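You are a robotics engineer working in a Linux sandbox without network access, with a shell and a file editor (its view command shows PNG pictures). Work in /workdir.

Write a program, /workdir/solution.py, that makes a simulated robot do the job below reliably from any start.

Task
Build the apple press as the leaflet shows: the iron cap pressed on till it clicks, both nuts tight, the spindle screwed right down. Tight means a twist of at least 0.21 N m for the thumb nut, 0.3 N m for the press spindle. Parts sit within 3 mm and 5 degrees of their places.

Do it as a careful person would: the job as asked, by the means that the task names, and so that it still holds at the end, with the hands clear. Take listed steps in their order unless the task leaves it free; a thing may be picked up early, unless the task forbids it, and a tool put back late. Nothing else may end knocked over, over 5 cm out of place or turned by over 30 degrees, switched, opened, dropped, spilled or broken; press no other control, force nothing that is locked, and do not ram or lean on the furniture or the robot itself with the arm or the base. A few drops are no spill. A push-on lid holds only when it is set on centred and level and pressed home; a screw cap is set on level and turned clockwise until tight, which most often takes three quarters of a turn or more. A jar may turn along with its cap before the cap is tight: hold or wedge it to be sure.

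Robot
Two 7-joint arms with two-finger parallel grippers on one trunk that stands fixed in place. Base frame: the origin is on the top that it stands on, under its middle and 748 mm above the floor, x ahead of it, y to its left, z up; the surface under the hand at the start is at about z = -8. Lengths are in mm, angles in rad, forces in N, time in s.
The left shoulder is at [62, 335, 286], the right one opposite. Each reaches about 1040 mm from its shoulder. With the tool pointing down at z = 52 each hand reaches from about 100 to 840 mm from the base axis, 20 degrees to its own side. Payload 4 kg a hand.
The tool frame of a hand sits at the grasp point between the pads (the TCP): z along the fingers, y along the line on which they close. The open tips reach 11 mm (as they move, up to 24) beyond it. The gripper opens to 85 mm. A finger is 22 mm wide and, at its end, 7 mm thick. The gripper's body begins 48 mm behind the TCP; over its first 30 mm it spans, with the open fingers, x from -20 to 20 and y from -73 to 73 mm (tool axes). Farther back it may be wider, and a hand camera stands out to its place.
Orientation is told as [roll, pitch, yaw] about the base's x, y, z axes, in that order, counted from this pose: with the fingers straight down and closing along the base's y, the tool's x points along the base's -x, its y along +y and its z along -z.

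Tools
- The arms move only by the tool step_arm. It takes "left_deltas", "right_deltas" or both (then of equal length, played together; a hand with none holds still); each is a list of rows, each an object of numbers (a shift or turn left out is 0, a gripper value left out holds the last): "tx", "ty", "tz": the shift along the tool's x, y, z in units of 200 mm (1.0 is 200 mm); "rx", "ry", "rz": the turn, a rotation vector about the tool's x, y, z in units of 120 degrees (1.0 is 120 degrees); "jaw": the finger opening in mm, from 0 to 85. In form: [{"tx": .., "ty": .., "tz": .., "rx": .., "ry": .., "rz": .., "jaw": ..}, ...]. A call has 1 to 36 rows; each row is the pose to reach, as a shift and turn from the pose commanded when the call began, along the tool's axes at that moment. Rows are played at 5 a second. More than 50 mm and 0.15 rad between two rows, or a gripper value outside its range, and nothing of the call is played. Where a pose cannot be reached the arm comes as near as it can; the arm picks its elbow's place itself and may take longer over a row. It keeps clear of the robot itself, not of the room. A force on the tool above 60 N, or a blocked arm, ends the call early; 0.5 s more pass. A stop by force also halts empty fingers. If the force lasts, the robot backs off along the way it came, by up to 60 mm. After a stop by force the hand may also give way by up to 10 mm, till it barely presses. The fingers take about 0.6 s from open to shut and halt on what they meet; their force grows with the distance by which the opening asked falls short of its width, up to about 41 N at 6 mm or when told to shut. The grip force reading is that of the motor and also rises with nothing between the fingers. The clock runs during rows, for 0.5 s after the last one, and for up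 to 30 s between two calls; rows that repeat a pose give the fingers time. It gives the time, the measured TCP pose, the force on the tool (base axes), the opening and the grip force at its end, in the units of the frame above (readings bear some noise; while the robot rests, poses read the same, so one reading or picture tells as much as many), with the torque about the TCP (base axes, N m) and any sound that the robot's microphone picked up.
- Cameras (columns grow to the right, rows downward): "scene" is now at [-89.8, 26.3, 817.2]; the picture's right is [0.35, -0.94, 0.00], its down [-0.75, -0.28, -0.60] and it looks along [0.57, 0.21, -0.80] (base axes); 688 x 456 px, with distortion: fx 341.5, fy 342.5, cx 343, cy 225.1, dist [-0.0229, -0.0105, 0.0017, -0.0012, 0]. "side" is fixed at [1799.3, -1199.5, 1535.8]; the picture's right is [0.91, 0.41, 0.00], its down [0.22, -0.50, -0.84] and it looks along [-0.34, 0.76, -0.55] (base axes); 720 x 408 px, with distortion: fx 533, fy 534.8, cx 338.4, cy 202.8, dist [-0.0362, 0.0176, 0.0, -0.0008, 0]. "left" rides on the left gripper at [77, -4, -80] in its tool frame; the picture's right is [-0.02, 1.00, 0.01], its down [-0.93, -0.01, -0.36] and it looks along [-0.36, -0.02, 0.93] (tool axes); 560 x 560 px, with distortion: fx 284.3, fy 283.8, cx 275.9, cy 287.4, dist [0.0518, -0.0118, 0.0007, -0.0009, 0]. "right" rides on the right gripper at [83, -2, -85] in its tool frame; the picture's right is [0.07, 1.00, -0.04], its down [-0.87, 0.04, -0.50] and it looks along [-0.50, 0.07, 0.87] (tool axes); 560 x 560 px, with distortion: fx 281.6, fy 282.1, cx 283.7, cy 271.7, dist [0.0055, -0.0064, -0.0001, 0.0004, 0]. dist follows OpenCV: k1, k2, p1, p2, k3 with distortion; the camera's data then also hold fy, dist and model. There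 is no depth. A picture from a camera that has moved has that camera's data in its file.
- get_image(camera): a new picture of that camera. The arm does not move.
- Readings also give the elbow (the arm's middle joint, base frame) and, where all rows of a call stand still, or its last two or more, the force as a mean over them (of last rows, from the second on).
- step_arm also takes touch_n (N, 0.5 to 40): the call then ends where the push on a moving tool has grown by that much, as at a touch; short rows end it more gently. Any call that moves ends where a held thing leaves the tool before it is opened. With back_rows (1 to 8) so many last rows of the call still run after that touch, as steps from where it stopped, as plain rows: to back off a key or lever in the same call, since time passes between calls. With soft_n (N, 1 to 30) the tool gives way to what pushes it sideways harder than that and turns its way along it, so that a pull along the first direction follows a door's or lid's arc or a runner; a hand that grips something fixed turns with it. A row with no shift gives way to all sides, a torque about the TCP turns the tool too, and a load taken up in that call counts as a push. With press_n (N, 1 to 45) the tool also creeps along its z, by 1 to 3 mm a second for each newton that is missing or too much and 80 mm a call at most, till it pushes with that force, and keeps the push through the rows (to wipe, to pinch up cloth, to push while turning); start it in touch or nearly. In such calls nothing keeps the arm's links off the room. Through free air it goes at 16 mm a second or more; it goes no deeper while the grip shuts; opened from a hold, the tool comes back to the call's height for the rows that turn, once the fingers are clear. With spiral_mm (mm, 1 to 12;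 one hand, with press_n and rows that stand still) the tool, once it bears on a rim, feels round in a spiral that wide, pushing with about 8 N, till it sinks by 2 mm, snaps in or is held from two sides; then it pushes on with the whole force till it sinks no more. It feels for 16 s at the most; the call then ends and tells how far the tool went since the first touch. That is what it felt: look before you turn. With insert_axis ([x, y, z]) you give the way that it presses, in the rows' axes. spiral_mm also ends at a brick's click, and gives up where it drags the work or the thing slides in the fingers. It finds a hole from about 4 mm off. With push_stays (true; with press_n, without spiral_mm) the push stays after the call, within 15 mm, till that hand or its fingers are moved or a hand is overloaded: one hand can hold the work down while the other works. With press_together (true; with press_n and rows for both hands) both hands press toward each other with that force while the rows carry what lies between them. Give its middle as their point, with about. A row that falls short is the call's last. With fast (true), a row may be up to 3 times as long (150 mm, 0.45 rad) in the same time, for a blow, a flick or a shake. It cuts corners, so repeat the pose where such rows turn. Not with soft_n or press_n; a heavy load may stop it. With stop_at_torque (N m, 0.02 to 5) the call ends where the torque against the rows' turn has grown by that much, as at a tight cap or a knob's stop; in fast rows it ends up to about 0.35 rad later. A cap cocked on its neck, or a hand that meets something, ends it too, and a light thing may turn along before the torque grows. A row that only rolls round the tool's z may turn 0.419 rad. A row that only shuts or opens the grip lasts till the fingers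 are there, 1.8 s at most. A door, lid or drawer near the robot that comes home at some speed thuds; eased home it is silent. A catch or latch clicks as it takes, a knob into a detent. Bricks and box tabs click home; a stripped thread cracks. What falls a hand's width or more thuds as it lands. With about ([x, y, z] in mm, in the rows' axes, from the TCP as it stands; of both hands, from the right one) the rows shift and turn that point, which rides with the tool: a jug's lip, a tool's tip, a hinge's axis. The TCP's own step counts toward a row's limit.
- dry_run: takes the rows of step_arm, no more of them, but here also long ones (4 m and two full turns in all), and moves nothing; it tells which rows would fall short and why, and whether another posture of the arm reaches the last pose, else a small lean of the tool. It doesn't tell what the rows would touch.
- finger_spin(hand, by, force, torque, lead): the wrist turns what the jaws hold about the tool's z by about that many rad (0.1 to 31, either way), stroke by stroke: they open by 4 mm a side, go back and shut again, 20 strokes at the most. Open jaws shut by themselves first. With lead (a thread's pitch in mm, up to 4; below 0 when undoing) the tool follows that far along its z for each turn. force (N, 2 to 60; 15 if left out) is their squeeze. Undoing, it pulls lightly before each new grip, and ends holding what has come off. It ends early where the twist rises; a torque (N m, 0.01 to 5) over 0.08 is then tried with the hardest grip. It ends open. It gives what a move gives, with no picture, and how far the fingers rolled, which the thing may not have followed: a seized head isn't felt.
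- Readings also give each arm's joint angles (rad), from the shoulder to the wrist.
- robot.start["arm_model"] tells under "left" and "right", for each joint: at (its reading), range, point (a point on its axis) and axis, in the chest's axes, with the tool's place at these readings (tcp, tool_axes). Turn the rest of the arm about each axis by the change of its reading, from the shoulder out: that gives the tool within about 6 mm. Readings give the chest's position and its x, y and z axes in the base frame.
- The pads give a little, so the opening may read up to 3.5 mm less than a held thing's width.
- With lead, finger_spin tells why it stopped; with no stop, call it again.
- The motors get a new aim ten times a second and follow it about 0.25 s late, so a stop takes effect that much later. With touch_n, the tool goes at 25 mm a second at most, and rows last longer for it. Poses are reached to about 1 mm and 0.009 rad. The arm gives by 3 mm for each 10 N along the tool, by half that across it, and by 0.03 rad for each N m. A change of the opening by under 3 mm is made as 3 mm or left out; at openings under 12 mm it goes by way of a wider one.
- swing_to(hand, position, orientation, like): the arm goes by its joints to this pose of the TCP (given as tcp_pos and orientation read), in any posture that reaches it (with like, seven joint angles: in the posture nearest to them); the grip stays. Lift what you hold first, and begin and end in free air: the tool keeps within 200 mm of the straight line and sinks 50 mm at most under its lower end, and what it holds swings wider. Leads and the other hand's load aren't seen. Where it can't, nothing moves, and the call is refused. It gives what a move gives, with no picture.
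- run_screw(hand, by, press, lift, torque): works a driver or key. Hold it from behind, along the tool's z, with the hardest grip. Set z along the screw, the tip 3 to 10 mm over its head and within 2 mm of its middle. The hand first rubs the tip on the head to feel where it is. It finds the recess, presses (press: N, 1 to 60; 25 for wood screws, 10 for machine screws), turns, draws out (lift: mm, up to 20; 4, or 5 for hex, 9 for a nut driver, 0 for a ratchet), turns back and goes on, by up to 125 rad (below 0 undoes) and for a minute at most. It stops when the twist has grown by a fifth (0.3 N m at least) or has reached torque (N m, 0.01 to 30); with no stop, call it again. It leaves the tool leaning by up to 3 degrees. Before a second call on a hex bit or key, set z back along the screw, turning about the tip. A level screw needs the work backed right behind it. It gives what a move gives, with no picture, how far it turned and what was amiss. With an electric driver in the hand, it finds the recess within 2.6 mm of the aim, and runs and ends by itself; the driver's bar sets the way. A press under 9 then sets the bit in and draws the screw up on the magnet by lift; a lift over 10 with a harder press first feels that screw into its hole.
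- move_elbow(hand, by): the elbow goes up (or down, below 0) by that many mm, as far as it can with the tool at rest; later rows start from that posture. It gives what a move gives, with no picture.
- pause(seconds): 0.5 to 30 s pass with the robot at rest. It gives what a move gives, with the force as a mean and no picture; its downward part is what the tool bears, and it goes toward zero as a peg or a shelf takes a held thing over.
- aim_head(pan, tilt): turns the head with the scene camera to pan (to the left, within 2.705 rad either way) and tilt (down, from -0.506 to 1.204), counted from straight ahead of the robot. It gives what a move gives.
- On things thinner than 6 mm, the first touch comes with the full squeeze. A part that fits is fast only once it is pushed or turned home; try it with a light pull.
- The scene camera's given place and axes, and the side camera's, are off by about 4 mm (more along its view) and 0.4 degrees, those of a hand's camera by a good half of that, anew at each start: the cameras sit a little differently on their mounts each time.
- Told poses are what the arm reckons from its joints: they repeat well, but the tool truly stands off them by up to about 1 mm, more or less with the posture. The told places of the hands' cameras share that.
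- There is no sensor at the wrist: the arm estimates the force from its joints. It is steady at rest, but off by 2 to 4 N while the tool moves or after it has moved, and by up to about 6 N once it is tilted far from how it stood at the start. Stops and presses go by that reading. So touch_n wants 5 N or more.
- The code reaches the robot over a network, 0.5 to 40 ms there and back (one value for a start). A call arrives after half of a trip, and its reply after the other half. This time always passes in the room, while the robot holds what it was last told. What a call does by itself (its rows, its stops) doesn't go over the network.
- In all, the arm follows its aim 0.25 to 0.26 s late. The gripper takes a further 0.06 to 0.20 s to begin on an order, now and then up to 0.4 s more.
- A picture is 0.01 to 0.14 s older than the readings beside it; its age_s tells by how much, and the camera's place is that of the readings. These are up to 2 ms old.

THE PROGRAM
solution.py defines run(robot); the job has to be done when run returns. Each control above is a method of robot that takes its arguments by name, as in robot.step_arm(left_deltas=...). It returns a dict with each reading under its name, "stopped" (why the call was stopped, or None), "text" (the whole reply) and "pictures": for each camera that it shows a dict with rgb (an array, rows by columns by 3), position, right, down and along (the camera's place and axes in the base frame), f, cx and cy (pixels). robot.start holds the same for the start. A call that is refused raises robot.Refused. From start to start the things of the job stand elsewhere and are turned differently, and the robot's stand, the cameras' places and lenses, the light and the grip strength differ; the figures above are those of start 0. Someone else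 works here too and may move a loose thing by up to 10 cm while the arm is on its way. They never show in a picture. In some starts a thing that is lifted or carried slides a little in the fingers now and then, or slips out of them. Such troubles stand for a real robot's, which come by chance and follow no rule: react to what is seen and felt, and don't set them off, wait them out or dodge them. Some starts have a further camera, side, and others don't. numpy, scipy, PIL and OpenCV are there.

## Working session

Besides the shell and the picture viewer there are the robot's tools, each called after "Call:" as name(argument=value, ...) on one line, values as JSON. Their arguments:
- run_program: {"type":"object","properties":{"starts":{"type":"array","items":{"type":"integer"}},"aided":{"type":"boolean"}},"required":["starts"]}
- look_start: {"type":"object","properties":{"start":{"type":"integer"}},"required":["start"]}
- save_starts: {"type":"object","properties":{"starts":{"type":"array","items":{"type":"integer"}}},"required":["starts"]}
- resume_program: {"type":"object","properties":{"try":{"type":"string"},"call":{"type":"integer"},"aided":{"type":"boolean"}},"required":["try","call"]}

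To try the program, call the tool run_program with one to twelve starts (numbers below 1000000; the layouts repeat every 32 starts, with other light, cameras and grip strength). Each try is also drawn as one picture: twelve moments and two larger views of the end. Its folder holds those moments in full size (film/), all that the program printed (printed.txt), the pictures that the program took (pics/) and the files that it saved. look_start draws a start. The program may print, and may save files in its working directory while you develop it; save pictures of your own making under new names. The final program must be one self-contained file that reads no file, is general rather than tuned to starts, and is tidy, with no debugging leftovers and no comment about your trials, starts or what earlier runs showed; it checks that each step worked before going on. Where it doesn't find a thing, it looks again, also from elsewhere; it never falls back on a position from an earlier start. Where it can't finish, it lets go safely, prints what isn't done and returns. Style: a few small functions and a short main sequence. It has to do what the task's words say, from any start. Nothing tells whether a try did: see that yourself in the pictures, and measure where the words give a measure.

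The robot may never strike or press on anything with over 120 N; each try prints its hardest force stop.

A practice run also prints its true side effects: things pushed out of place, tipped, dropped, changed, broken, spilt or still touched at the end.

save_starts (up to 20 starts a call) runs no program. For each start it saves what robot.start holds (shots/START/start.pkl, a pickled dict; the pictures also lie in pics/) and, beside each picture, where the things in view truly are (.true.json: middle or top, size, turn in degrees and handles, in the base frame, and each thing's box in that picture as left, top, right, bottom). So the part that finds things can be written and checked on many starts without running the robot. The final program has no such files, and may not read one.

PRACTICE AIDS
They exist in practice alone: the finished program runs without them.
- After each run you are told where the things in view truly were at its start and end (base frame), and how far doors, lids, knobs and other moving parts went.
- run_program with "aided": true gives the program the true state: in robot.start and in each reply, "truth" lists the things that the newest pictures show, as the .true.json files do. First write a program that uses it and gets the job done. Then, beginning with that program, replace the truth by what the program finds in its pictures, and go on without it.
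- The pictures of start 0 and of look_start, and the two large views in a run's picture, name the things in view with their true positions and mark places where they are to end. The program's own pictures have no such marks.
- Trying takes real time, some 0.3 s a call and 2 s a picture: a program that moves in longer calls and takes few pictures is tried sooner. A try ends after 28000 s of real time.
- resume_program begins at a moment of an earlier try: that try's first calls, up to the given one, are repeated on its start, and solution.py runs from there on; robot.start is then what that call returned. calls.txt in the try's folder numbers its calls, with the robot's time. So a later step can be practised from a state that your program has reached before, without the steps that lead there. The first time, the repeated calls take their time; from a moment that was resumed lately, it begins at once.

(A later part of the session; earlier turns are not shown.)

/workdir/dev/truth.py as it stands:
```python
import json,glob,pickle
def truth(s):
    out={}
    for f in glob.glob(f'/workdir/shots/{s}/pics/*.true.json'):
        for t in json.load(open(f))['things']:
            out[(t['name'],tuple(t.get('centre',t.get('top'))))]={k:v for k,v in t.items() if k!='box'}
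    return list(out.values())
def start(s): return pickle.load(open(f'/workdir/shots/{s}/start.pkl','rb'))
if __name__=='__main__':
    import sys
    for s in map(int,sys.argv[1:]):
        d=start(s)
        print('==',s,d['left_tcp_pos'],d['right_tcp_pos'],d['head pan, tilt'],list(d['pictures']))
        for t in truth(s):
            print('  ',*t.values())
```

```bash
cd /workdir; cat > dev/lib0.py <<'E'
import numpy as np, cv2, pickle
from scipy.spatial.transform import Rotation as Rot
DOWN = np.diag([-1.0, 1.0, -1.0])
def rpy(r,p,y): return Rot.from_euler('xyz',[r,p,y]).as_matrix()@DOWN
def unit(v): v=np.asarray(v,float); return v/np.linalg.norm(v)
class Arm:
    def __init__(s,robot,side):
        s.robot,s.side=robot,side; s.read(robot.start); s.p,s.R=s.mp.copy(),s.mR.copy()
        c=robot.start['pictures'].get(side) or robot.get_image(camera=side)['pictures'][side]
        s.cp=s.mR.T@(c['position']-s.mp); s.cR=s.mR.T@np.array([c['right'],c['down'],c['along']]).T
    def read(s,r):
        s.last=r; s.mp=np.array(r[s.side+'_tcp_pos']); s.mR=rpy(*r[s.side+'_orientation']); s.f=np.array(r[s.side+'_force']); s.open=r[s.side+'_opening']; return r
    def rows(s,p,R,jaw=None,step=45,turn=.14):
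        d=s.R.T@(np.asarray(p,float)-s.p); w=Rot.from_matrix(s.R.T@R).as_rotvec()
        n=int(max(1,np.ceil(np.linalg.norm(d)/step),np.ceil(np.linalg.norm(w)/turn)))
        out=[]
        for k in range(1,n+1):
            r=dict(zip(('tx','ty','tz','rx','ry','rz'),map(float,np.r_[d*k/n/200,w*k/n/np.radians(120)])))
            if jaw is not None: r['jaw']=float(jaw)
            out.append(r)
        return out
    def go(s,p,R=None,jaw=None,step=45,hold=0,**kw):
        R=s.R if R is None else R
        rows=s.rows(p,R,jaw,step); rows+= [rows[-1]]*hold
        r=s.read(s.robot.step_arm(**{s.side+'_deltas':rows},**kw))
        s.p,s.R=np.asarray(p,float).copy(),R
        print(s.side,'go',np.round(p,1),'err',(s.mp-s.p).round(1),Rot.from_matrix(s.mR@R.T).as_rotvec().round(3),'f',s.f,'open',s.open,r['stopped'],r['time_s'],list(r['pictures']))
        return r
    def swing(s,p,R,like=None):
        kw={} if like is None else {'like':like}
        r=s.read(s.robot.swing_to(hand=s.side,position=[float(x) for x in p],orientation=[float(x) for x in Rot.from_matrix(R@DOWN).as_euler('xyz')],**kw))
        s.p,s.R=np.asarray(p,float).copy(),R
        print(s.side,'swing',np.round(p,1),'err',(s.mp-s.p).round(1),r['stopped'],r['time_s'],r[s.side+'_joint angles'])
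        return r
    def campose(s,eye,at,up):
        z=unit(np.subtract(at,eye)); x=unit(np.cross(z,up)); y=np.cross(z,x)
        R=np.c_[x,y,z]@s.cR.T
        R=Rot.from_matrix(R).as_matrix()
        return np.asarray(eye)-R@s.cp,R
    def pic(s): return s.robot.get_image(camera=s.side)['pictures'][s.side]
E
cat dev/lib0.py > solution.py; cat >> solution.py <<'E'
def run(robot):
    L,R=Arm(robot,'left'),Arm(robot,'right')
    r=L.go([447,560,380]); print(r['text']); print([k for k in r])
    R.swing(*R.campose([480,80,330],[200,80,100],[0,0,1])); 
    r=robot.get_image(camera='right'); print(r['text']); print([k for k in r])
    for y in (-50,80,210):
        for z in (330,250):
            try:
                R.go(*R.campose([370,y,z],[200,y-10,z-130],[0,0,1])); R.pic()
            except robot.Refused as e: print(e)
E
python3 - <<'E'
import sys; sys.path.insert(0,'/workdir/dev')
from truth import *
import numpy as np
d=start(0)['pictures']
def ray(c,u,v):
    r=c['along']+c['right']*(u-c['cx'])/c['f']+c['down']*(v-c['cy'])/c['fy']; return r
c=d['right']
for u,v in [(188,115),(482,107)]:
    r=ray(c,u,v); print(c['position']+r*(-8-c['position'][2])/r[2])
c=d['scene']
for u,v in [(260,293),(502,355)]:
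    r=ray(c,u,v); print([ (c['position']+r*(z-c['position'][2])/r[2]).round() for z in (200,250,300)])
E
```

```text
[ 307.43375649 -151.60007186   -8.        ]
[268.04370978 267.44336964  -8.        ]
[array([134., 285., 200.]), array([116., 264., 250.]), array([ 98., 243., 300.])]
[array([ 179., -172.,  200.]), array([ 157., -156.,  250.]), array([ 135., -140.,  300.])]
```

Call:
run_program(starts=[0], aided=true)

```text
start 0: the program crashed; ended at 1 s after 2 calls; force stops 0; side effects: none; picture: runs/003_start0/film.png
truly, at the start (base frame, mm): oak stave middle [570.0, -75.0, 59.0], turned 94.0 degrees; oak stave middle [566.0, -31.0, 59.0], turned -85.0 degrees; oak stave middle [562.0, 14.0, 59.0], turned -85.0 degrees; oak stave middle [558.0, 58.0, 59.0], turned -85.0 degrees; oak stave middle [531.0, 115.0, 59.0], turned 94.0 degrees; oak stave middle [469.0, -84.0, 59.0], turned -85.0 degrees; oak stave middle [443.0, -47.0, 59.0], turned 92.0 degrees; oak stave middle [460.0, 4.0, 59.0], turned -87.0 degrees; oak stave middle [456.0, 49.0, 59.0], turned -85.0 degrees; oak stave middle [452.0, 93.0, 59.0], turned -85.0 degrees; drain ring middle [574.0, 477.0, 8.0], turned -161.0 degrees; spout sieve middle [630.0, 398.0, 25.0], turned -84.0 degrees; basket hoop middle [420.0, 460.0, 12.0], turned 169.0 degrees; wooden plunger middle [318.0, 626.0, 60.0], turned 106.0 degrees; cross beam middle [621.0, -108.0, 14.0], turned -82.0 degrees; iron cap middle [609.0, 551.0, 11.0], turned -56.0 degrees
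truly, at the end (base frame, mm): oak stave middle [570.0, -75.0, 59.0], turned 94.0 degrees; oak stave middle [566.0, -31.0, 59.0], turned -85.0 degrees; oak stave middle [562.0, 14.0, 59.0], turned -85.0 degrees; oak stave middle [558.0, 58.0, 59.0], turned -85.0 degrees; oak stave middle [531.0, 115.0, 59.0], turned 94.0 degrees; oak stave middle [469.0, -84.0, 59.0], turned -85.0 degrees; oak stave middle [443.0, -47.0, 59.0], turned 92.0 degrees; oak stave middle [460.0, 4.0, 59.0], turned -87.0 degrees; oak stave middle [456.0, 49.0, 59.0], turned -85.0 degrees; oak stave middle [452.0, 93.0, 59.0], turned -85.0 degrees; drain ring middle [574.0, 477.0, 8.0], turned -161.0 degrees; spout sieve middle [630.0, 398.0, 25.0], turned -84.0 degrees; basket hoop middle [420.0, 460.0, 12.0], turned 169.0 degrees; wooden plunger middle [318.0, 626.0, 60.0], turned 106.0 degrees; cross beam middle [621.0, -108.0, 14.0], turned -82.0 degrees; iron cap middle [609.0, 551.0, 11.0], turned -56.0 degrees
left go [447 560 380] err [ 0.1 -0.2 -0.1] [-0.002  0.001 -0.   ] f [ 1.2 -0.4 -0.5] open 85.2 None 1.2 []
time_s: 1.2
left_tcp_pos: [447.1, 559.8, 379.9]
left_orientation: [-0.002, 0.0, 0.0]
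left_force: [1.2, -0.4, -0.5]
left_torque: [0.04, 0.27, 0.02]
left_opening: 85.2
left_gripper_force: 0.1
left_joint angles: [0.065, 0.422, 0.997, 1.248, -0.354, 1.649, -2.281]
left_elbow: [238.0, 327.3, 667.0]
right_tcp_pos: [375.0, -31.1, 365.1]
right_orientation: [0.002, 0.0, 0.001]
right_force: [0.1, 0.0, 0.0]
right_torque: [0.0, 0.01, 0.0]
right_opening: 85.2
right_gripper_force: 0.1
right_joint angles: [0.754, 0.288, -0.002, 1.328, 0.0, 1.524, 2.386]
right_elbow: [151.0, -252.0, 689.0]
left joints allow a turn about the tool's z of: [5.76, -1.222]
chest position: [0.0, -0.0, 285.7]
chest axes: [[1.0, 0.0, 0.0], [0.0, 1.0, 0.0], [0.0, 0.0, 1.0]]
head pan, tilt: [0.358, 0.922]
['stopped', 'text', 'time_s', 'left_tcp_pos', 'left_orientation', 'left_force', 'left_torque', 'left_opening', 'left_gripper_force', 'left_joint angles', 'left_elbow', 'right_tcp_pos', 'right_orientation', 'right_force', 'right_torque', 'right_opening', 'right_gripper_force', 'right_joint angles', 'right_elbow', "left joints allow a turn about the tool's z of", 'chest position', 'chest axes', 'head pan, tilt', 'truth', 'pictures']
Traceback (most recent call last):
  File "solution.py", line 44, in run
    R.swing(*R.campose([480,80,330],[200,80,100],[0,0,1]));
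    ~~~~~~~^^^^^^^^^^^^^^^^^^^^^^^^^^^^^^^^^^^^^^^^^^^^^^^
  File "solution.py", line 31, in swing
    r=s.read(s.robot.swing_to(hand=s.side,position=[float(x) for x in p],orientation=[float(x) for x in Rot.from_matrix(R@DOWN).as_euler('xyz')],**kw))
             ~~~~~~~~~~~~~~~~^^^^^^^^^^^^^^^^^^^^^^^^^^^^^^^^^^^^^^^^^^^^^^^^^^^^^^^^^^^^^^^^^^^^^^^^^^^^^^^^^^^^^^^^^^^^^^^^^^^^^^^^^^^^^^^^^^^^^^^^^
Refused: it found no way there; nothing moved
```

```bash
cd /workdir; cat dev/lib0.py > solution.py; cat >> solution.py <<'E'
def run(robot):
    L,R=Arm(robot,'left'),Arm(robot,'right')
    r=L.go([447,560,380])
    R.go([400,80,330],rpy(0,0,-1.57)); R.go([400,80,330],rpy(0,0,-3.1))
    R.go(*R.campose([500,80,330],[200,80,100],[0,0,-1])); 
    r=robot.get_image(camera='right'); print(r['text']); print([k for k in r])
    for y in (-50,80,210):
        for x,z in ((350,370),(410,290)):
            try:
                R.go(*R.campose([x,y,z],[x-170,y-10,z-200],[0,0,-1])); R.pic()
            except robot.Refused as e: print(e)
E
```

```text
(no output)
```

Call:
run_program(starts=[0], aided=true)

```text
start 0: the program ran to its end; ended at 18 s after 17 calls; force stops 0; side effects: none; picture: runs/004_start0/film.png
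truly, at the start (base frame, mm): oak stave middle [570.0, -75.0, 59.0], turned 94.0 degrees; oak stave middle [566.0, -31.0, 59.0], turned -85.0 degrees; oak stave middle [562.0, 14.0, 59.0], turned -85.0 degrees; oak stave middle [558.0, 58.0, 59.0], turned -85.0 degrees; oak stave middle [531.0, 115.0, 59.0], turned 94.0 degrees; oak stave middle [469.0, -84.0, 59.0], turned -85.0 degrees; oak stave middle [443.0, -47.0, 59.0], turned 92.0 degrees; oak stave middle [460.0, 4.0, 59.0], turned -87.0 degrees; oak stave middle [456.0, 49.0, 59.0], turned -85.0 degrees; oak stave middle [452.0, 93.0, 59.0], turned -85.0 degrees; drain ring middle [574.0, 477.0, 8.0], turned -161.0 degrees; spout sieve middle [630.0, 398.0, 25.0], turned -84.0 degrees; basket hoop middle [420.0, 460.0, 12.0], turned 169.0 degrees; wooden plunger middle [318.0, 626.0, 60.0], turned 106.0 degrees; cross beam middle [621.0, -108.0, 14.0], turned -82.0 degrees; iron cap middle [609.0, 551.0, 11.0], turned -56.0 degrees
truly, at the end (base frame, mm): oak stave middle [570.0, -75.0, 59.0], turned 94.0 degrees; oak stave middle [566.0, -31.0, 59.0], turned -85.0 degrees; oak stave middle [562.0, 14.0, 59.0], turned -85.0 degrees; oak stave middle [558.0, 58.0, 59.0], turned -85.0 degrees; oak stave middle [531.0, 115.0, 59.0], turned 94.0 degrees; oak stave middle [469.0, -84.0, 59.0], turned -85.0 degrees; oak stave middle [443.0, -47.0, 59.0], turned 92.0 degrees; oak stave middle [460.0, 4.0, 59.0], turned -87.0 degrees; oak stave middle [456.0, 49.0, 59.0], turned -85.0 degrees; oak stave middle [452.0, 93.0, 59.0], turned -85.0 degrees; drain ring middle [574.0, 477.0, 8.0], turned -161.0 degrees; spout sieve middle [630.0, 398.0, 25.0], turned -84.0 degrees; basket hoop middle [420.0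, 460.0, 12.0], turned 169.0 degrees; wooden plunger middle [318.0, 626.0, 60.0], turned 106.0 degrees; cross beam middle [621.0, -108.0, 14.0], turned -82.0 degrees; iron cap middle [609.0, 551.0, 11.0], turned -56.0 degrees
left go [447 560 380] err [-0.3 -0.4 -0.6] [-0.002  0.001 -0.   ] f [ 1.3 -0.4 -0.2] open 85.2 None 1.2 []
right go [400  80 330] err [ 0.2  0.  -0.1] [ 0.     0.001 -0.003] f [0.  0.1 0.9] open 85.2 None 4.1 []
right go [400  80 330] err [-0.7  0.2  0.3] [0.004 0.    0.002] f [-0.3  0.8 -0.6] open 85.2 None 6.8 []
right go [390.5  85.9 282.8] err [-0.2  0.4 -0.3] [ 0.002 -0.003  0.003] f [-0.4  0.4  0.6] open 85.2 None 8.1 []
taken
['stopped', 'text', 'taken', 'truth', 'pictures']
right go [252.6 -49.8 300.9] err [-0.4 -0.4 -0.3] [ 0.001 -0.002 -0.001] f [-0.3  0.4 -1.1] open 85.2 None 9.9 []
right go [312.6 -49.8 220.9] err [ 0.4 -0.5  0. ] [-0.001  0.002 -0.002] f [-1.7  0.6  0. ] open 85.2 None 11.2 []
right go [252.6  80.2 300.9] err [0.3 0.1 0.2] [-0.001  0.    -0.002] f [-0.1  0.5  0. ] open 85.2 None 13.3 []
right go [312.6  80.2 220.9] err [-0.9  0.1  0.1] [-0.001  0.    -0.002] f [-0.9  0.8  1. ] open 85.2 None 15.3 []
right go [252.6 210.2 300.9] err [-0.5  0.   0.5] [-0.005 -0.003 -0.001] f [-1.6  0.2 -1.6] open 85.2 None 16.6 []
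right go [312.6 210.2 220.9] err [-0.3 -0.5  0.6] [-0.001  0.002 -0.001] f [-1.  -0.1  0.5] open 85.2 None 17.8 []
```

```bash
cd /workdir; ls runs/004_start0 runs/004_start0/*/; cat runs/004_start0/calls.txt | cut -c1-200; cat > dev/mont.py <<'E'
import sys,cv2,numpy as np
def mont(ims,out,cols=3,scale=1,flip=False,labels=None):
    L=[]
    for i,im in enumerate(ims):
        lab=labels[i] if labels else None
        if isinstance(im,str):
            lab=lab or '/'.join(im.split('/')[-3::2]); im=cv2.imread(im)
        if flip: im=im[::-1,::-1]
        im=cv2.resize(im,None,fx=scale,fy=scale,interpolation=cv2.INTER_CUBIC if scale>1 else cv2.INTER_AREA)
        if lab:
            cv2.putText(im,lab,(4,14),0,.45,(0,0,0),3); cv2.putText(im,lab,(4,14),0,.45,(255,255,255),1)
        L.append(im)
    h=max(i.shape[0] for i in L); w=max(i.shape[1] for i in L)
    cols=min(cols,len(L))
    W=np.zeros((h*((len(L)+cols-1)//cols),w*cols,3),np.uint8)
    for k,i in enumerate(L): W[k//cols*h:k//cols*h+i.shape[0],k%cols*w:k%cols*w+i.shape[1]]=i
    cv2.imwrite(out,W)
if __name__=='__main__':
    mont(sys.argv[5:],sys.argv[1],int(sys.argv[2]),float(sys.argv[3]),sys.argv[4]=='1')
E
python3 dev/mont.py view/a.png 3 1.2 1 runs/004_start0/pics/*right.png
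```

```text
runs/004_start0:
calls.txt
film
film.png
pics
printed.txt
solution.py

runs/004_start0/film/:
00_0s.png
01_0s.png
02_7s.png
03_7s.png
04_7s.png
05_7s.png
06_13s.png
07_13s.png
08_13s.png
09_13s.png
10_18s.png
11_18s.png

runs/004_start0/pics/:
000_left.json
000_left.png
000_right.json
000_right.png
000_scene.json
000_scene.png
000_side.json
000_side.png
006_right.json
006_right.png
008_right.json
008_right.png
010_right.json
010_right.png
013_right.json
013_right.png
015_right.json
015_right.png
017_right.json
017_right.png
019_right.json
019_right.png
1 1.2 s step_arm
2 4.1 s step_arm
3 6.8 s step_arm
4 8.1 s step_arm
5 8.2 s get_image
6 9.9 s step_arm
7 9.9 s get_image
8 11.2 s step_arm
9 11.2 s get_image
10 13.3 s step_arm
11 13.4 s get_image
12 15.3 s step_arm
13 15.3 s get_image
14 16.6 s step_arm
15 16.7 s get_image
16 17.8 s step_arm
17 17.9 s get_image
```

View /workdir/view/a.png

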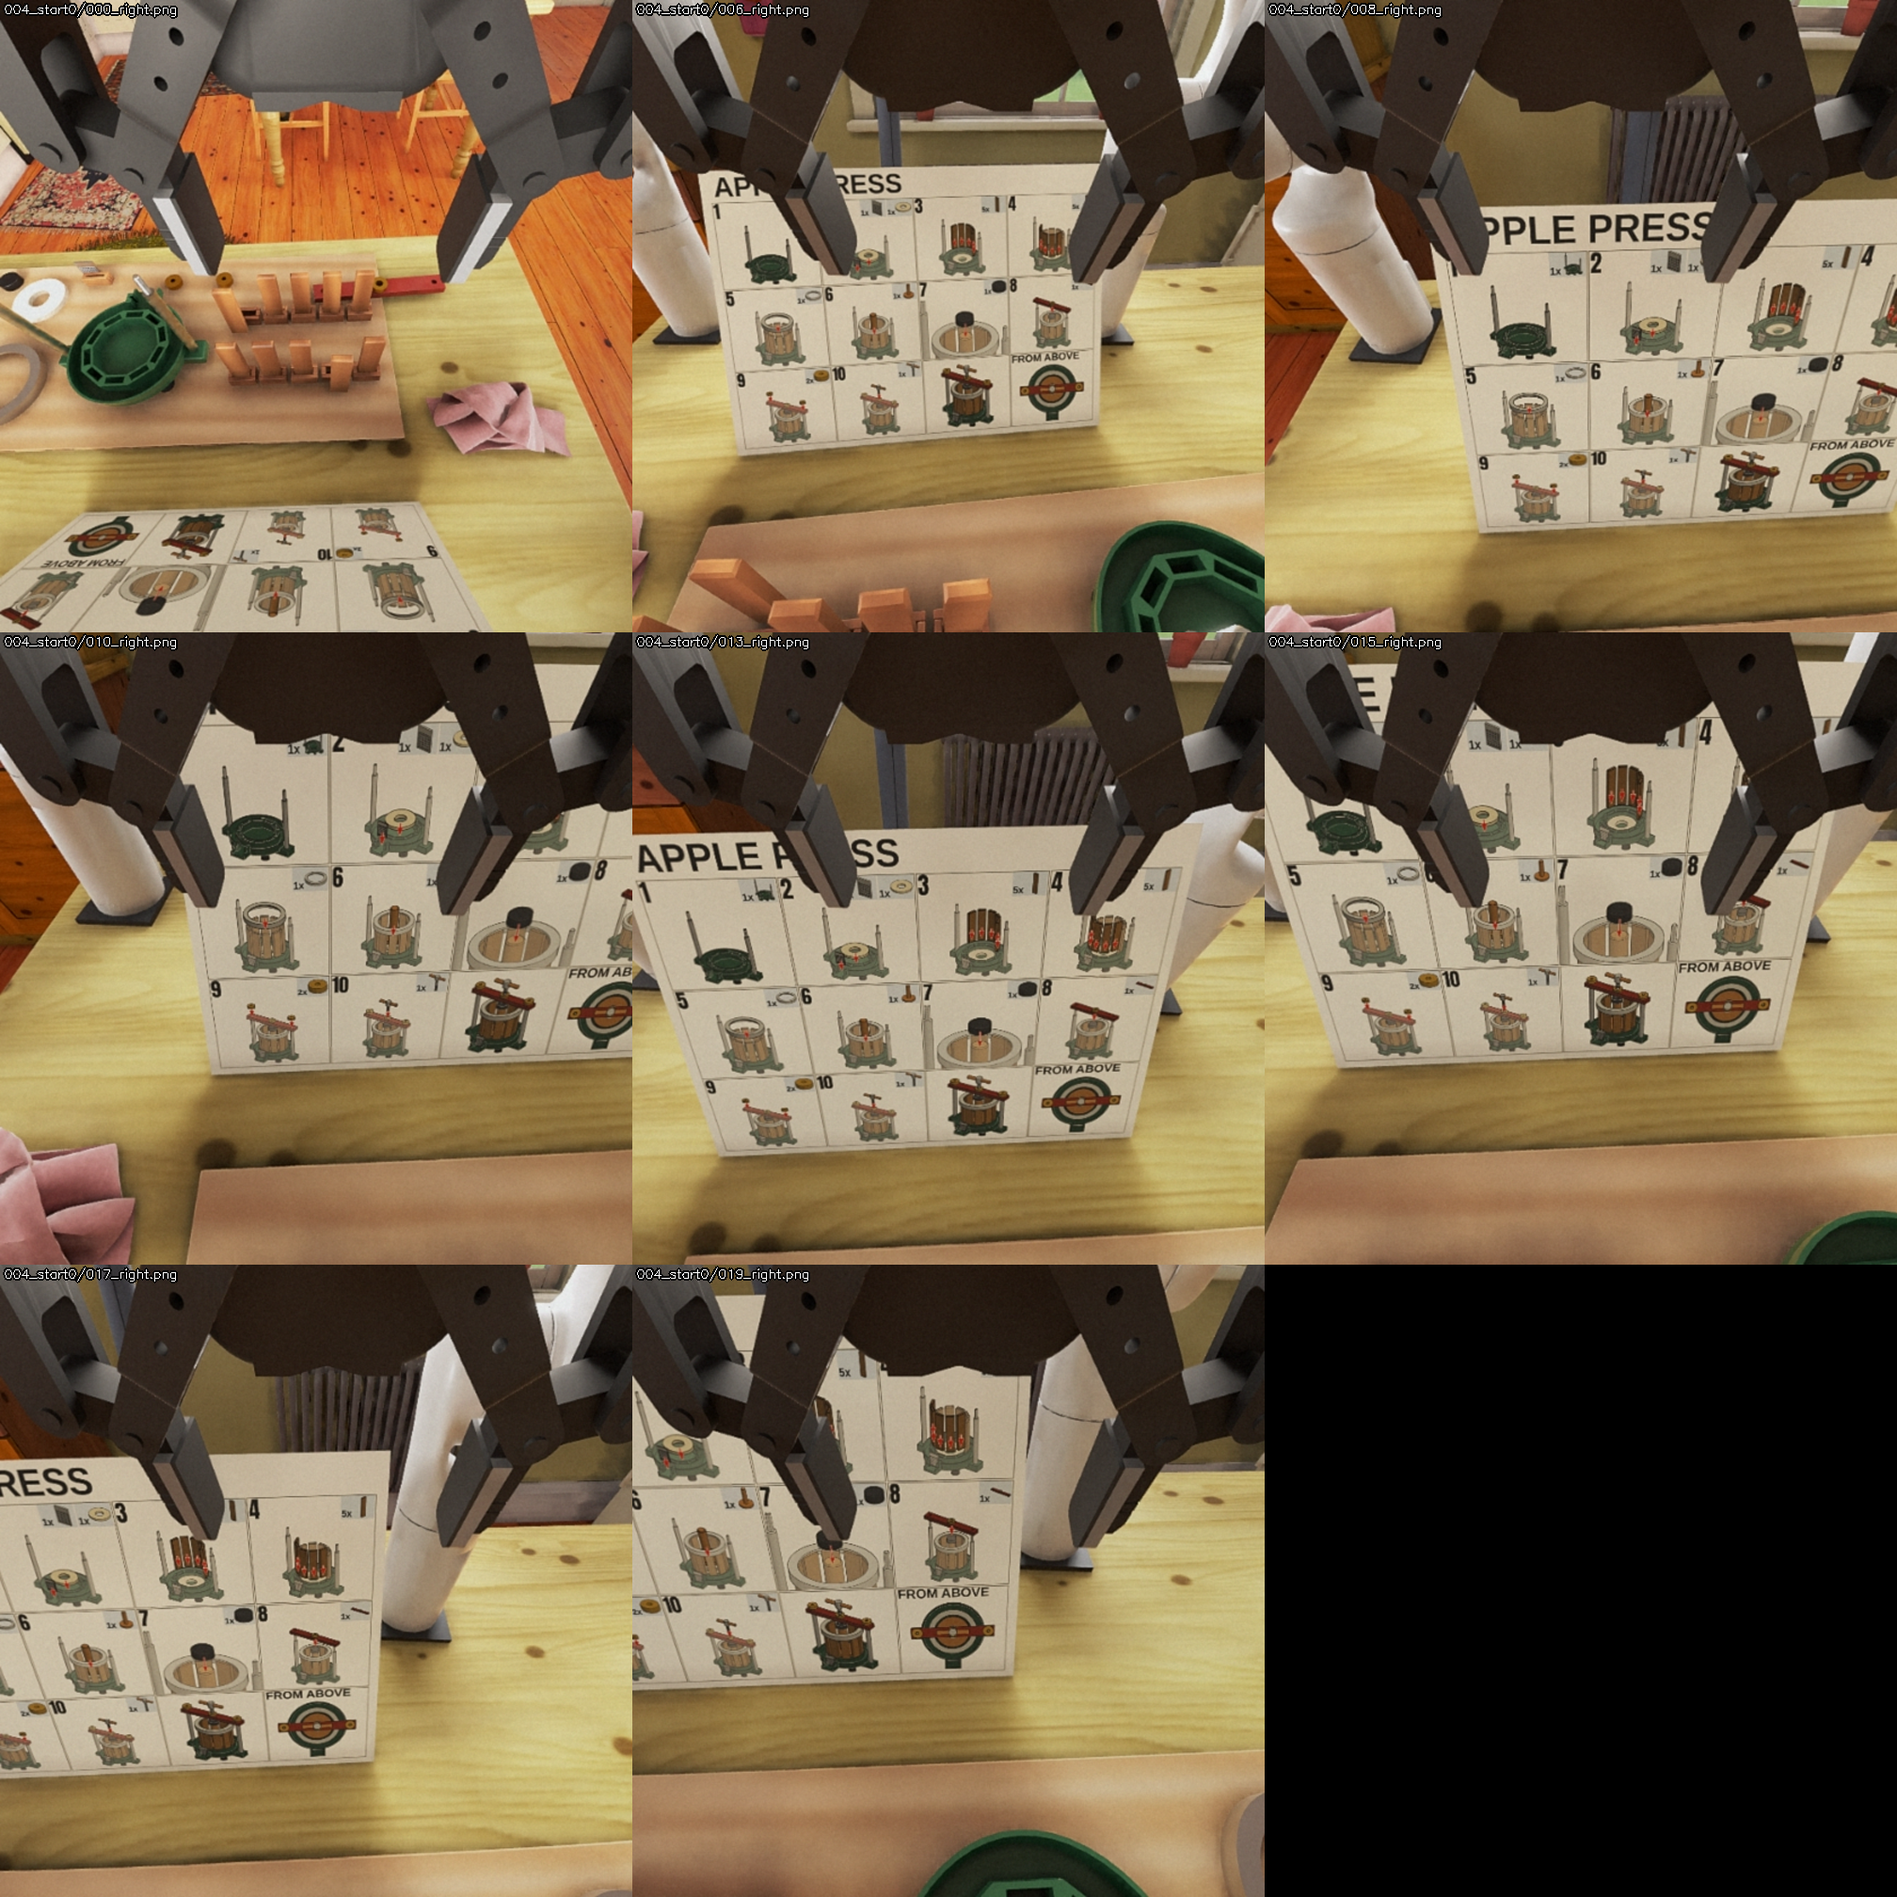

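```bash
cd /workdir; cat dev/lib0.py > solution.py; cat >> solution.py <<'E'
def look(A,at,dist,yaw,tilt,jaw=None):
    yaw,tilt=np.radians([yaw,tilt])
    d=np.array([np.cos(yaw)*np.sin(tilt),np.sin(yaw)*np.sin(tilt),-np.cos(tilt)])
    try:
        A.go(*A.campose(np.array(at)-d*dist,at,[-np.cos(yaw),-np.sin(yaw),0]),jaw=jaw,hold=1); A.pic()
    except A.robot.Refused as e: print(e)
def run(robot):
    L,R=Arm(robot,'left'),Arm(robot,'right')
    look(R,[510,10,60],300,0,0)
    look(R,[450,20,40],230,0,50)
    R.go([450,0,260],rpy(0,0,0))
    look(R,[620,-130,20],290,0,0)
    R.go([600,-100,260],rpy(0,0,-1.57))
    R.go([700,-100,260],rpy(0,0,-3.1))
    look(R,[620,-110,20],260,-179,50)
    look(R,[560,60,30],260,-179,50)
    R.go([400,-100,300],rpy(0,0,-3.1))
    for y,z in ((20,200),(110,200),(200,200),(120,60),(200,60)):
        x=290-0.09*(y-50)-z*.58
        look(R,[x-20,y,z+30],170,-175,50)
    R.go([450,-300,330],rpy(0,0,-1.57))
    B=[505,275,30]
    look(L,B,330,0,0)
    look(L,B,270,0,25)
    look(L,B,190,0,30)
    L.go([500,275,300],rpy(0,0,0))
    L.go([600,275,300],rpy(0,0,-1.57))
    look(L,[505,275,90],330,-90,50)
    L.go([600,275,300],rpy(0,0,-3.1))
    look(L,[505,275,90],300,-175,55)
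    look(L,[590,285,30],160,-175,40)
    look(L,[610,285,30],180,-175,10)
    look(L,[630,398,25],160,-175,45)
    look(L,[630,398,25],170,-175,5)
    look(L,[590,510,10],170,-175,40)
    L.go([600,500,200],rpy(0,0,-1.57))
    look(L,[520,620,10],190,-90,40)
    look(L,[520,620,10],190,-90,0)
    look(L,[420,460,10],190,-90,35)
    L.go([450,550,250],rpy(0,0,-3.1))
    look(L,[318,626,60],230,-179,50)
E
```

```text
(no output)
```

Call:
run_program(starts=[0], aided=true)

```text
start 0: the program ran to its end; ended at 75 s after 58 calls; force stops 0; side effects: none; picture: runs/005_start0/film.png
truly, at the start (base frame, mm): oak stave middle [570.0, -75.0, 59.0], turned 94.0 degrees; oak stave middle [566.0, -31.0, 59.0], turned -85.0 degrees; oak stave middle [562.0, 14.0, 59.0], turned -85.0 degrees; oak stave middle [558.0, 58.0, 59.0], turned -85.0 degrees; oak stave middle [531.0, 115.0, 59.0], turned 94.0 degrees; oak stave middle [469.0, -84.0, 59.0], turned -85.0 degrees; oak stave middle [443.0, -47.0, 59.0], turned 92.0 degrees; oak stave middle [460.0, 4.0, 59.0], turned -87.0 degrees; oak stave middle [456.0, 49.0, 59.0], turned -85.0 degrees; oak stave middle [452.0, 93.0, 59.0], turned -85.0 degrees; drain ring middle [574.0, 477.0, 8.0], turned -161.0 degrees; spout sieve middle [630.0, 398.0, 25.0], turned -84.0 degrees; basket hoop middle [420.0, 460.0, 12.0], turned 169.0 degrees; wooden plunger middle [318.0, 626.0, 60.0], turned 106.0 degrees; cross beam middle [621.0, -108.0, 14.0], turned -82.0 degrees; iron cap middle [609.0, 551.0, 11.0], turned -56.0 degrees
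truly, at the end (base frame, mm): oak stave middle [570.0, -75.0, 59.0], turned 94.0 degrees; oak stave middle [566.0, -31.0, 59.0], turned -85.0 degrees; oak stave middle [562.0, 14.0, 59.0], turned -85.0 degrees; oak stave middle [558.0, 58.0, 59.0], turned -85.0 degrees; oak stave middle [531.0, 115.0, 59.0], turned 94.0 degrees; oak stave middle [469.0, -84.0, 59.0], turned -85.0 degrees; oak stave middle [443.0, -47.0, 59.0], turned 92.0 degrees; oak stave middle [460.0, 4.0, 59.0], turned -87.0 degrees; oak stave middle [456.0, 49.0, 59.0], turned -85.0 degrees; oak stave middle [452.0, 93.0, 59.0], turned -85.0 degrees; drain ring middle [574.0, 477.0, 8.0], turned -161.0 degrees; spout sieve middle [630.0, 398.0, 25.0], turned -84.0 degrees; basket hoop middle [420.0, 460.0, 12.0], turned 169.0 degrees; wooden plunger middle [318.0, 626.0, 60.0], turned 106.0 degrees; cross beam middle [621.0, -108.0, 14.0], turned -82.0 degrees; iron cap middle [609.0, 551.0, 11.0], turned -56.0 degrees
pen 85.2 None 28.6 []
right go [251.2 127.9 147.3] err [  2.8 -93.8 -28.9] [ 0.035 -0.159  0.005] f [-0.8  0.2 -0.7] open 85.2 None 30.4 []
right go [244.  207.9 147.3] err [  0.9 -93.4 -28. ] [ 0.033 -0.161  0.006] f [-0.4  0.5 -1. ] open 85.2 None 31.6 []
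right go [ 450 -300  330] err [-25.4 -98.1 -13.7] [ 0.034 -0.166  0.005] f [-0.4  0.4 -1.5] open 85.2 None 35.5 []
left go [548.4 282.3 257.5] err [-0.8 -0.6 -0.3] [0.002 0.001 0.003] f [0.2 0.3 0.7] open 85.2 None 37.4 []
left go [473.5 282.3 200.1] err [ 0.3  0.  -0.3] [-0.003 -0.002  0.001] f [ 1.6 -1.4  0.6] open 85.2 None 39.1 []
left go [498.8 282.3 127.5] err [ 0.2  0.1 -0.6] [ 0.003  0.001 -0.002] f [ 2.   0.3 -0.7] open 85.2 None 40.2 []
left go [500 275 300] err [ 0.  -0.8  0.1] [ 0.002 -0.003  0.   ] f [ 1.  -1.4  0.3] open 85.2 None 41.7 []
left go [600 275 300] err [ 0.1 -0.4 -0.4] [-0.004  0.003 -0.004] f [ 0.9 -0.1 -0.6] open 85.2 None 44.7 []
left go [512.3 421.4 269.5] err [ 0.3  0.1 -0.3] [-0.004  0.    -0.002] f [ 0.8  2.2 -0.1] open 85.2 None 46.2 []
left go [600 275 300] err [ 0.3 -0.3  0.6] [ 0.003 -0.002  0.   ] f [0.4 0.1 0.2] open 85.2 None 49.2 []
left go [642.  279.7 238.8] err [-17.8  -1.7  26.2] [ 0.023 -0.252 -0.029] f [-0.1 -0.2  0.8] open 85.2 None 51.0 []
left go [594.3 278.1 101.9] err [17.4  1.5 19. ] [ 0.02  -0.253 -0.027] f [ 0.7  0.8 -0.2] open 85.2 None 52.7 []
left go [581.5 275.2 113.8] err [15.2  1.8 15.1] [ 0.016 -0.256 -0.027] f [2.2 0.8 0.8] open 85.2 None 54.4 []
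left go [640.6 391.6  96.3] err [21.   0.3 32.9] [ 0.015 -0.256 -0.03 ] f [1.2 0.  0.2] open 85.2 None 56.5 []
left go [593.4 387.5  96. ] err [22.4  1.6 20.9] [ 0.022 -0.255 -0.03 ] f [ 2.6  0.4 -0.1] open 85.2 None 58.7 []
left go [600.7 503.7  89.6] err [26.7  2.  25.7] [ 0.018 -0.253 -0.026] f [1.4 0.6 1. ] open 85.2 None 60.7 []
left go [600 500 200] err [-1.4 -0.6 21.7] [ 0.021 -0.257 -0.026] f [ 1.1  0.  -0.4] open 85.2 None 63.5 []
left go [527.3 643.  104.9] err [29.9  2.6 10.2] [ 0.021 -0.252 -0.028] f [2.2 0.6 0.4] open 85.2 None 66.0 []
left go [527.3 576.6  97.5] err [28.9  3.6  8.4] [ 0.019 -0.252 -0.027] f [ 3.  -0.2 -0.2] open 85.2 None 68.5 []
left go [427.3 474.6 106.5] err [ 27.    7.  -18.9] [ 0.021 -0.254 -0.03 ] f [ 2.  -0.8  1.5] open 85.2 None 70.3 []
left go [450 550 250] err [ -7.7   3.9 -16.2] [ 0.018 -0.251 -0.029] f [ 2.4 -0.3  0.4] open 85.2 None 73.3 []
left go [387.9 620.  175.2] err [ 15.1   6.8 -28.1] [ 0.019 -0.256 -0.025] f [ 0.4 -0.6 -0.2] open 85.2 None 74.8 []
```

```bash
cd /workdir; head -16 runs/005_start0/printed.txt | cut -c1-110; P=(runs/005_start0/pics/*right.png); Q=(runs/005_start0/pics/*left.png); python3 dev/mont.py view/a.png 3 1.1 1 ${P[@]:1:9};  python3 dev/mont.py view/b.png 3 1.1 1 ${Q[@]:1:9}; python3 dev/mont.py view/c.png 3 1.1 1 ${Q[@]:10:9}
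```

```text
right go [539.2   4.1 244.4] err [-26.1  -6.3  18.1] [ 0.025 -0.098 -0.002] f [-1.5  0.  -0.2] open 85.2 None 
right go [381.2  14.1 135.8] err [-14.6  -3.6   3.4] [ 0.025 -0.099 -0.001] f [ 2.8  1.5 -0.3] open 85.2 None 
right go [450   0 260] err [-27.2  -7.   10.2] [ 0.025 -0.096 -0.001] f [ 0.5  1.1 -0.8] open 85.2 None 6.1 []
right go [ 649.2 -135.9  194.4] err [-43.1   8.2  30.8] [ 0.031 -0.156  0.004] f [-0.9  0.6  0.1] open 85.2 No
right go [ 600 -100  260] err [-53.    6.   23.8] [ 0.034 -0.159  0.007] f [ 0.5  0.4 -1.5] open 85.2 None 11.
right go [ 700 -100  260] err [-54.5   6.1  38.4] [ 0.03  -0.153  0.006] f [ 0.6  1.5 -0.1] open 85.2 None 14.
right go [ 711.7 -102.5  135.1] err [-36.4  10.1  42. ] [ 0.031 -0.161  0.007] f [-0.6  0.1  0.5] open 85.2 No
right go [651.7  67.5 145.1] err [ -1.9 -93.   34.1] [ 0.031 -0.163  0.007] f [-1.4  0.3  0.3] open 85.2 None 
right go [ 400 -100  300] err [-22.8 -98.1 -15.1] [ 0.031 -0.166  0.002] f [2.  0.3 0.1] open 85.2 None 23.9 [
right go [179.   27.9 287.3] err [-18.9 -99.1 -45.7] [ 0.033 -0.161  0.006] f [ 0.1 -0.9  0.2] open 85.2 None 
right go [170.9 117.9 287.3] err [-18.8 -98.9 -44.2] [ 0.033 -0.161  0.008] f [-0.7 -0.4  0.5] open 85.2 None 
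right go [162.8 207.9 287.3] err [-19.2 -98.  -42.7] [ 0.033 -0.161  0.008] f [0.3 0.6 0.5] open 85.2 None 28.
right go [251.2 127.9 147.3] err [  2.8 -93.8 -28.9] [ 0.035 -0.159  0.005] f [-0.8  0.2 -0.7] open 85.2 None 
right go [244.  207.9 147.3] err [  0.9 -93.4 -28. ] [ 0.033 -0.161  0.006] f [-0.4  0.5 -1. ] open 85.2 None 
right go [ 450 -300  330] err [-25.4 -98.1 -13.7] [ 0.034 -0.166  0.005] f [-0.4  0.4 -1.5] open 85.2 None 35.
left go [548.4 282.3 257.5] err [-0.8 -0.6 -0.3] [0.002 0.001 0.003] f [0.2 0.3 0.7] open 85.2 None 37.4 []
```

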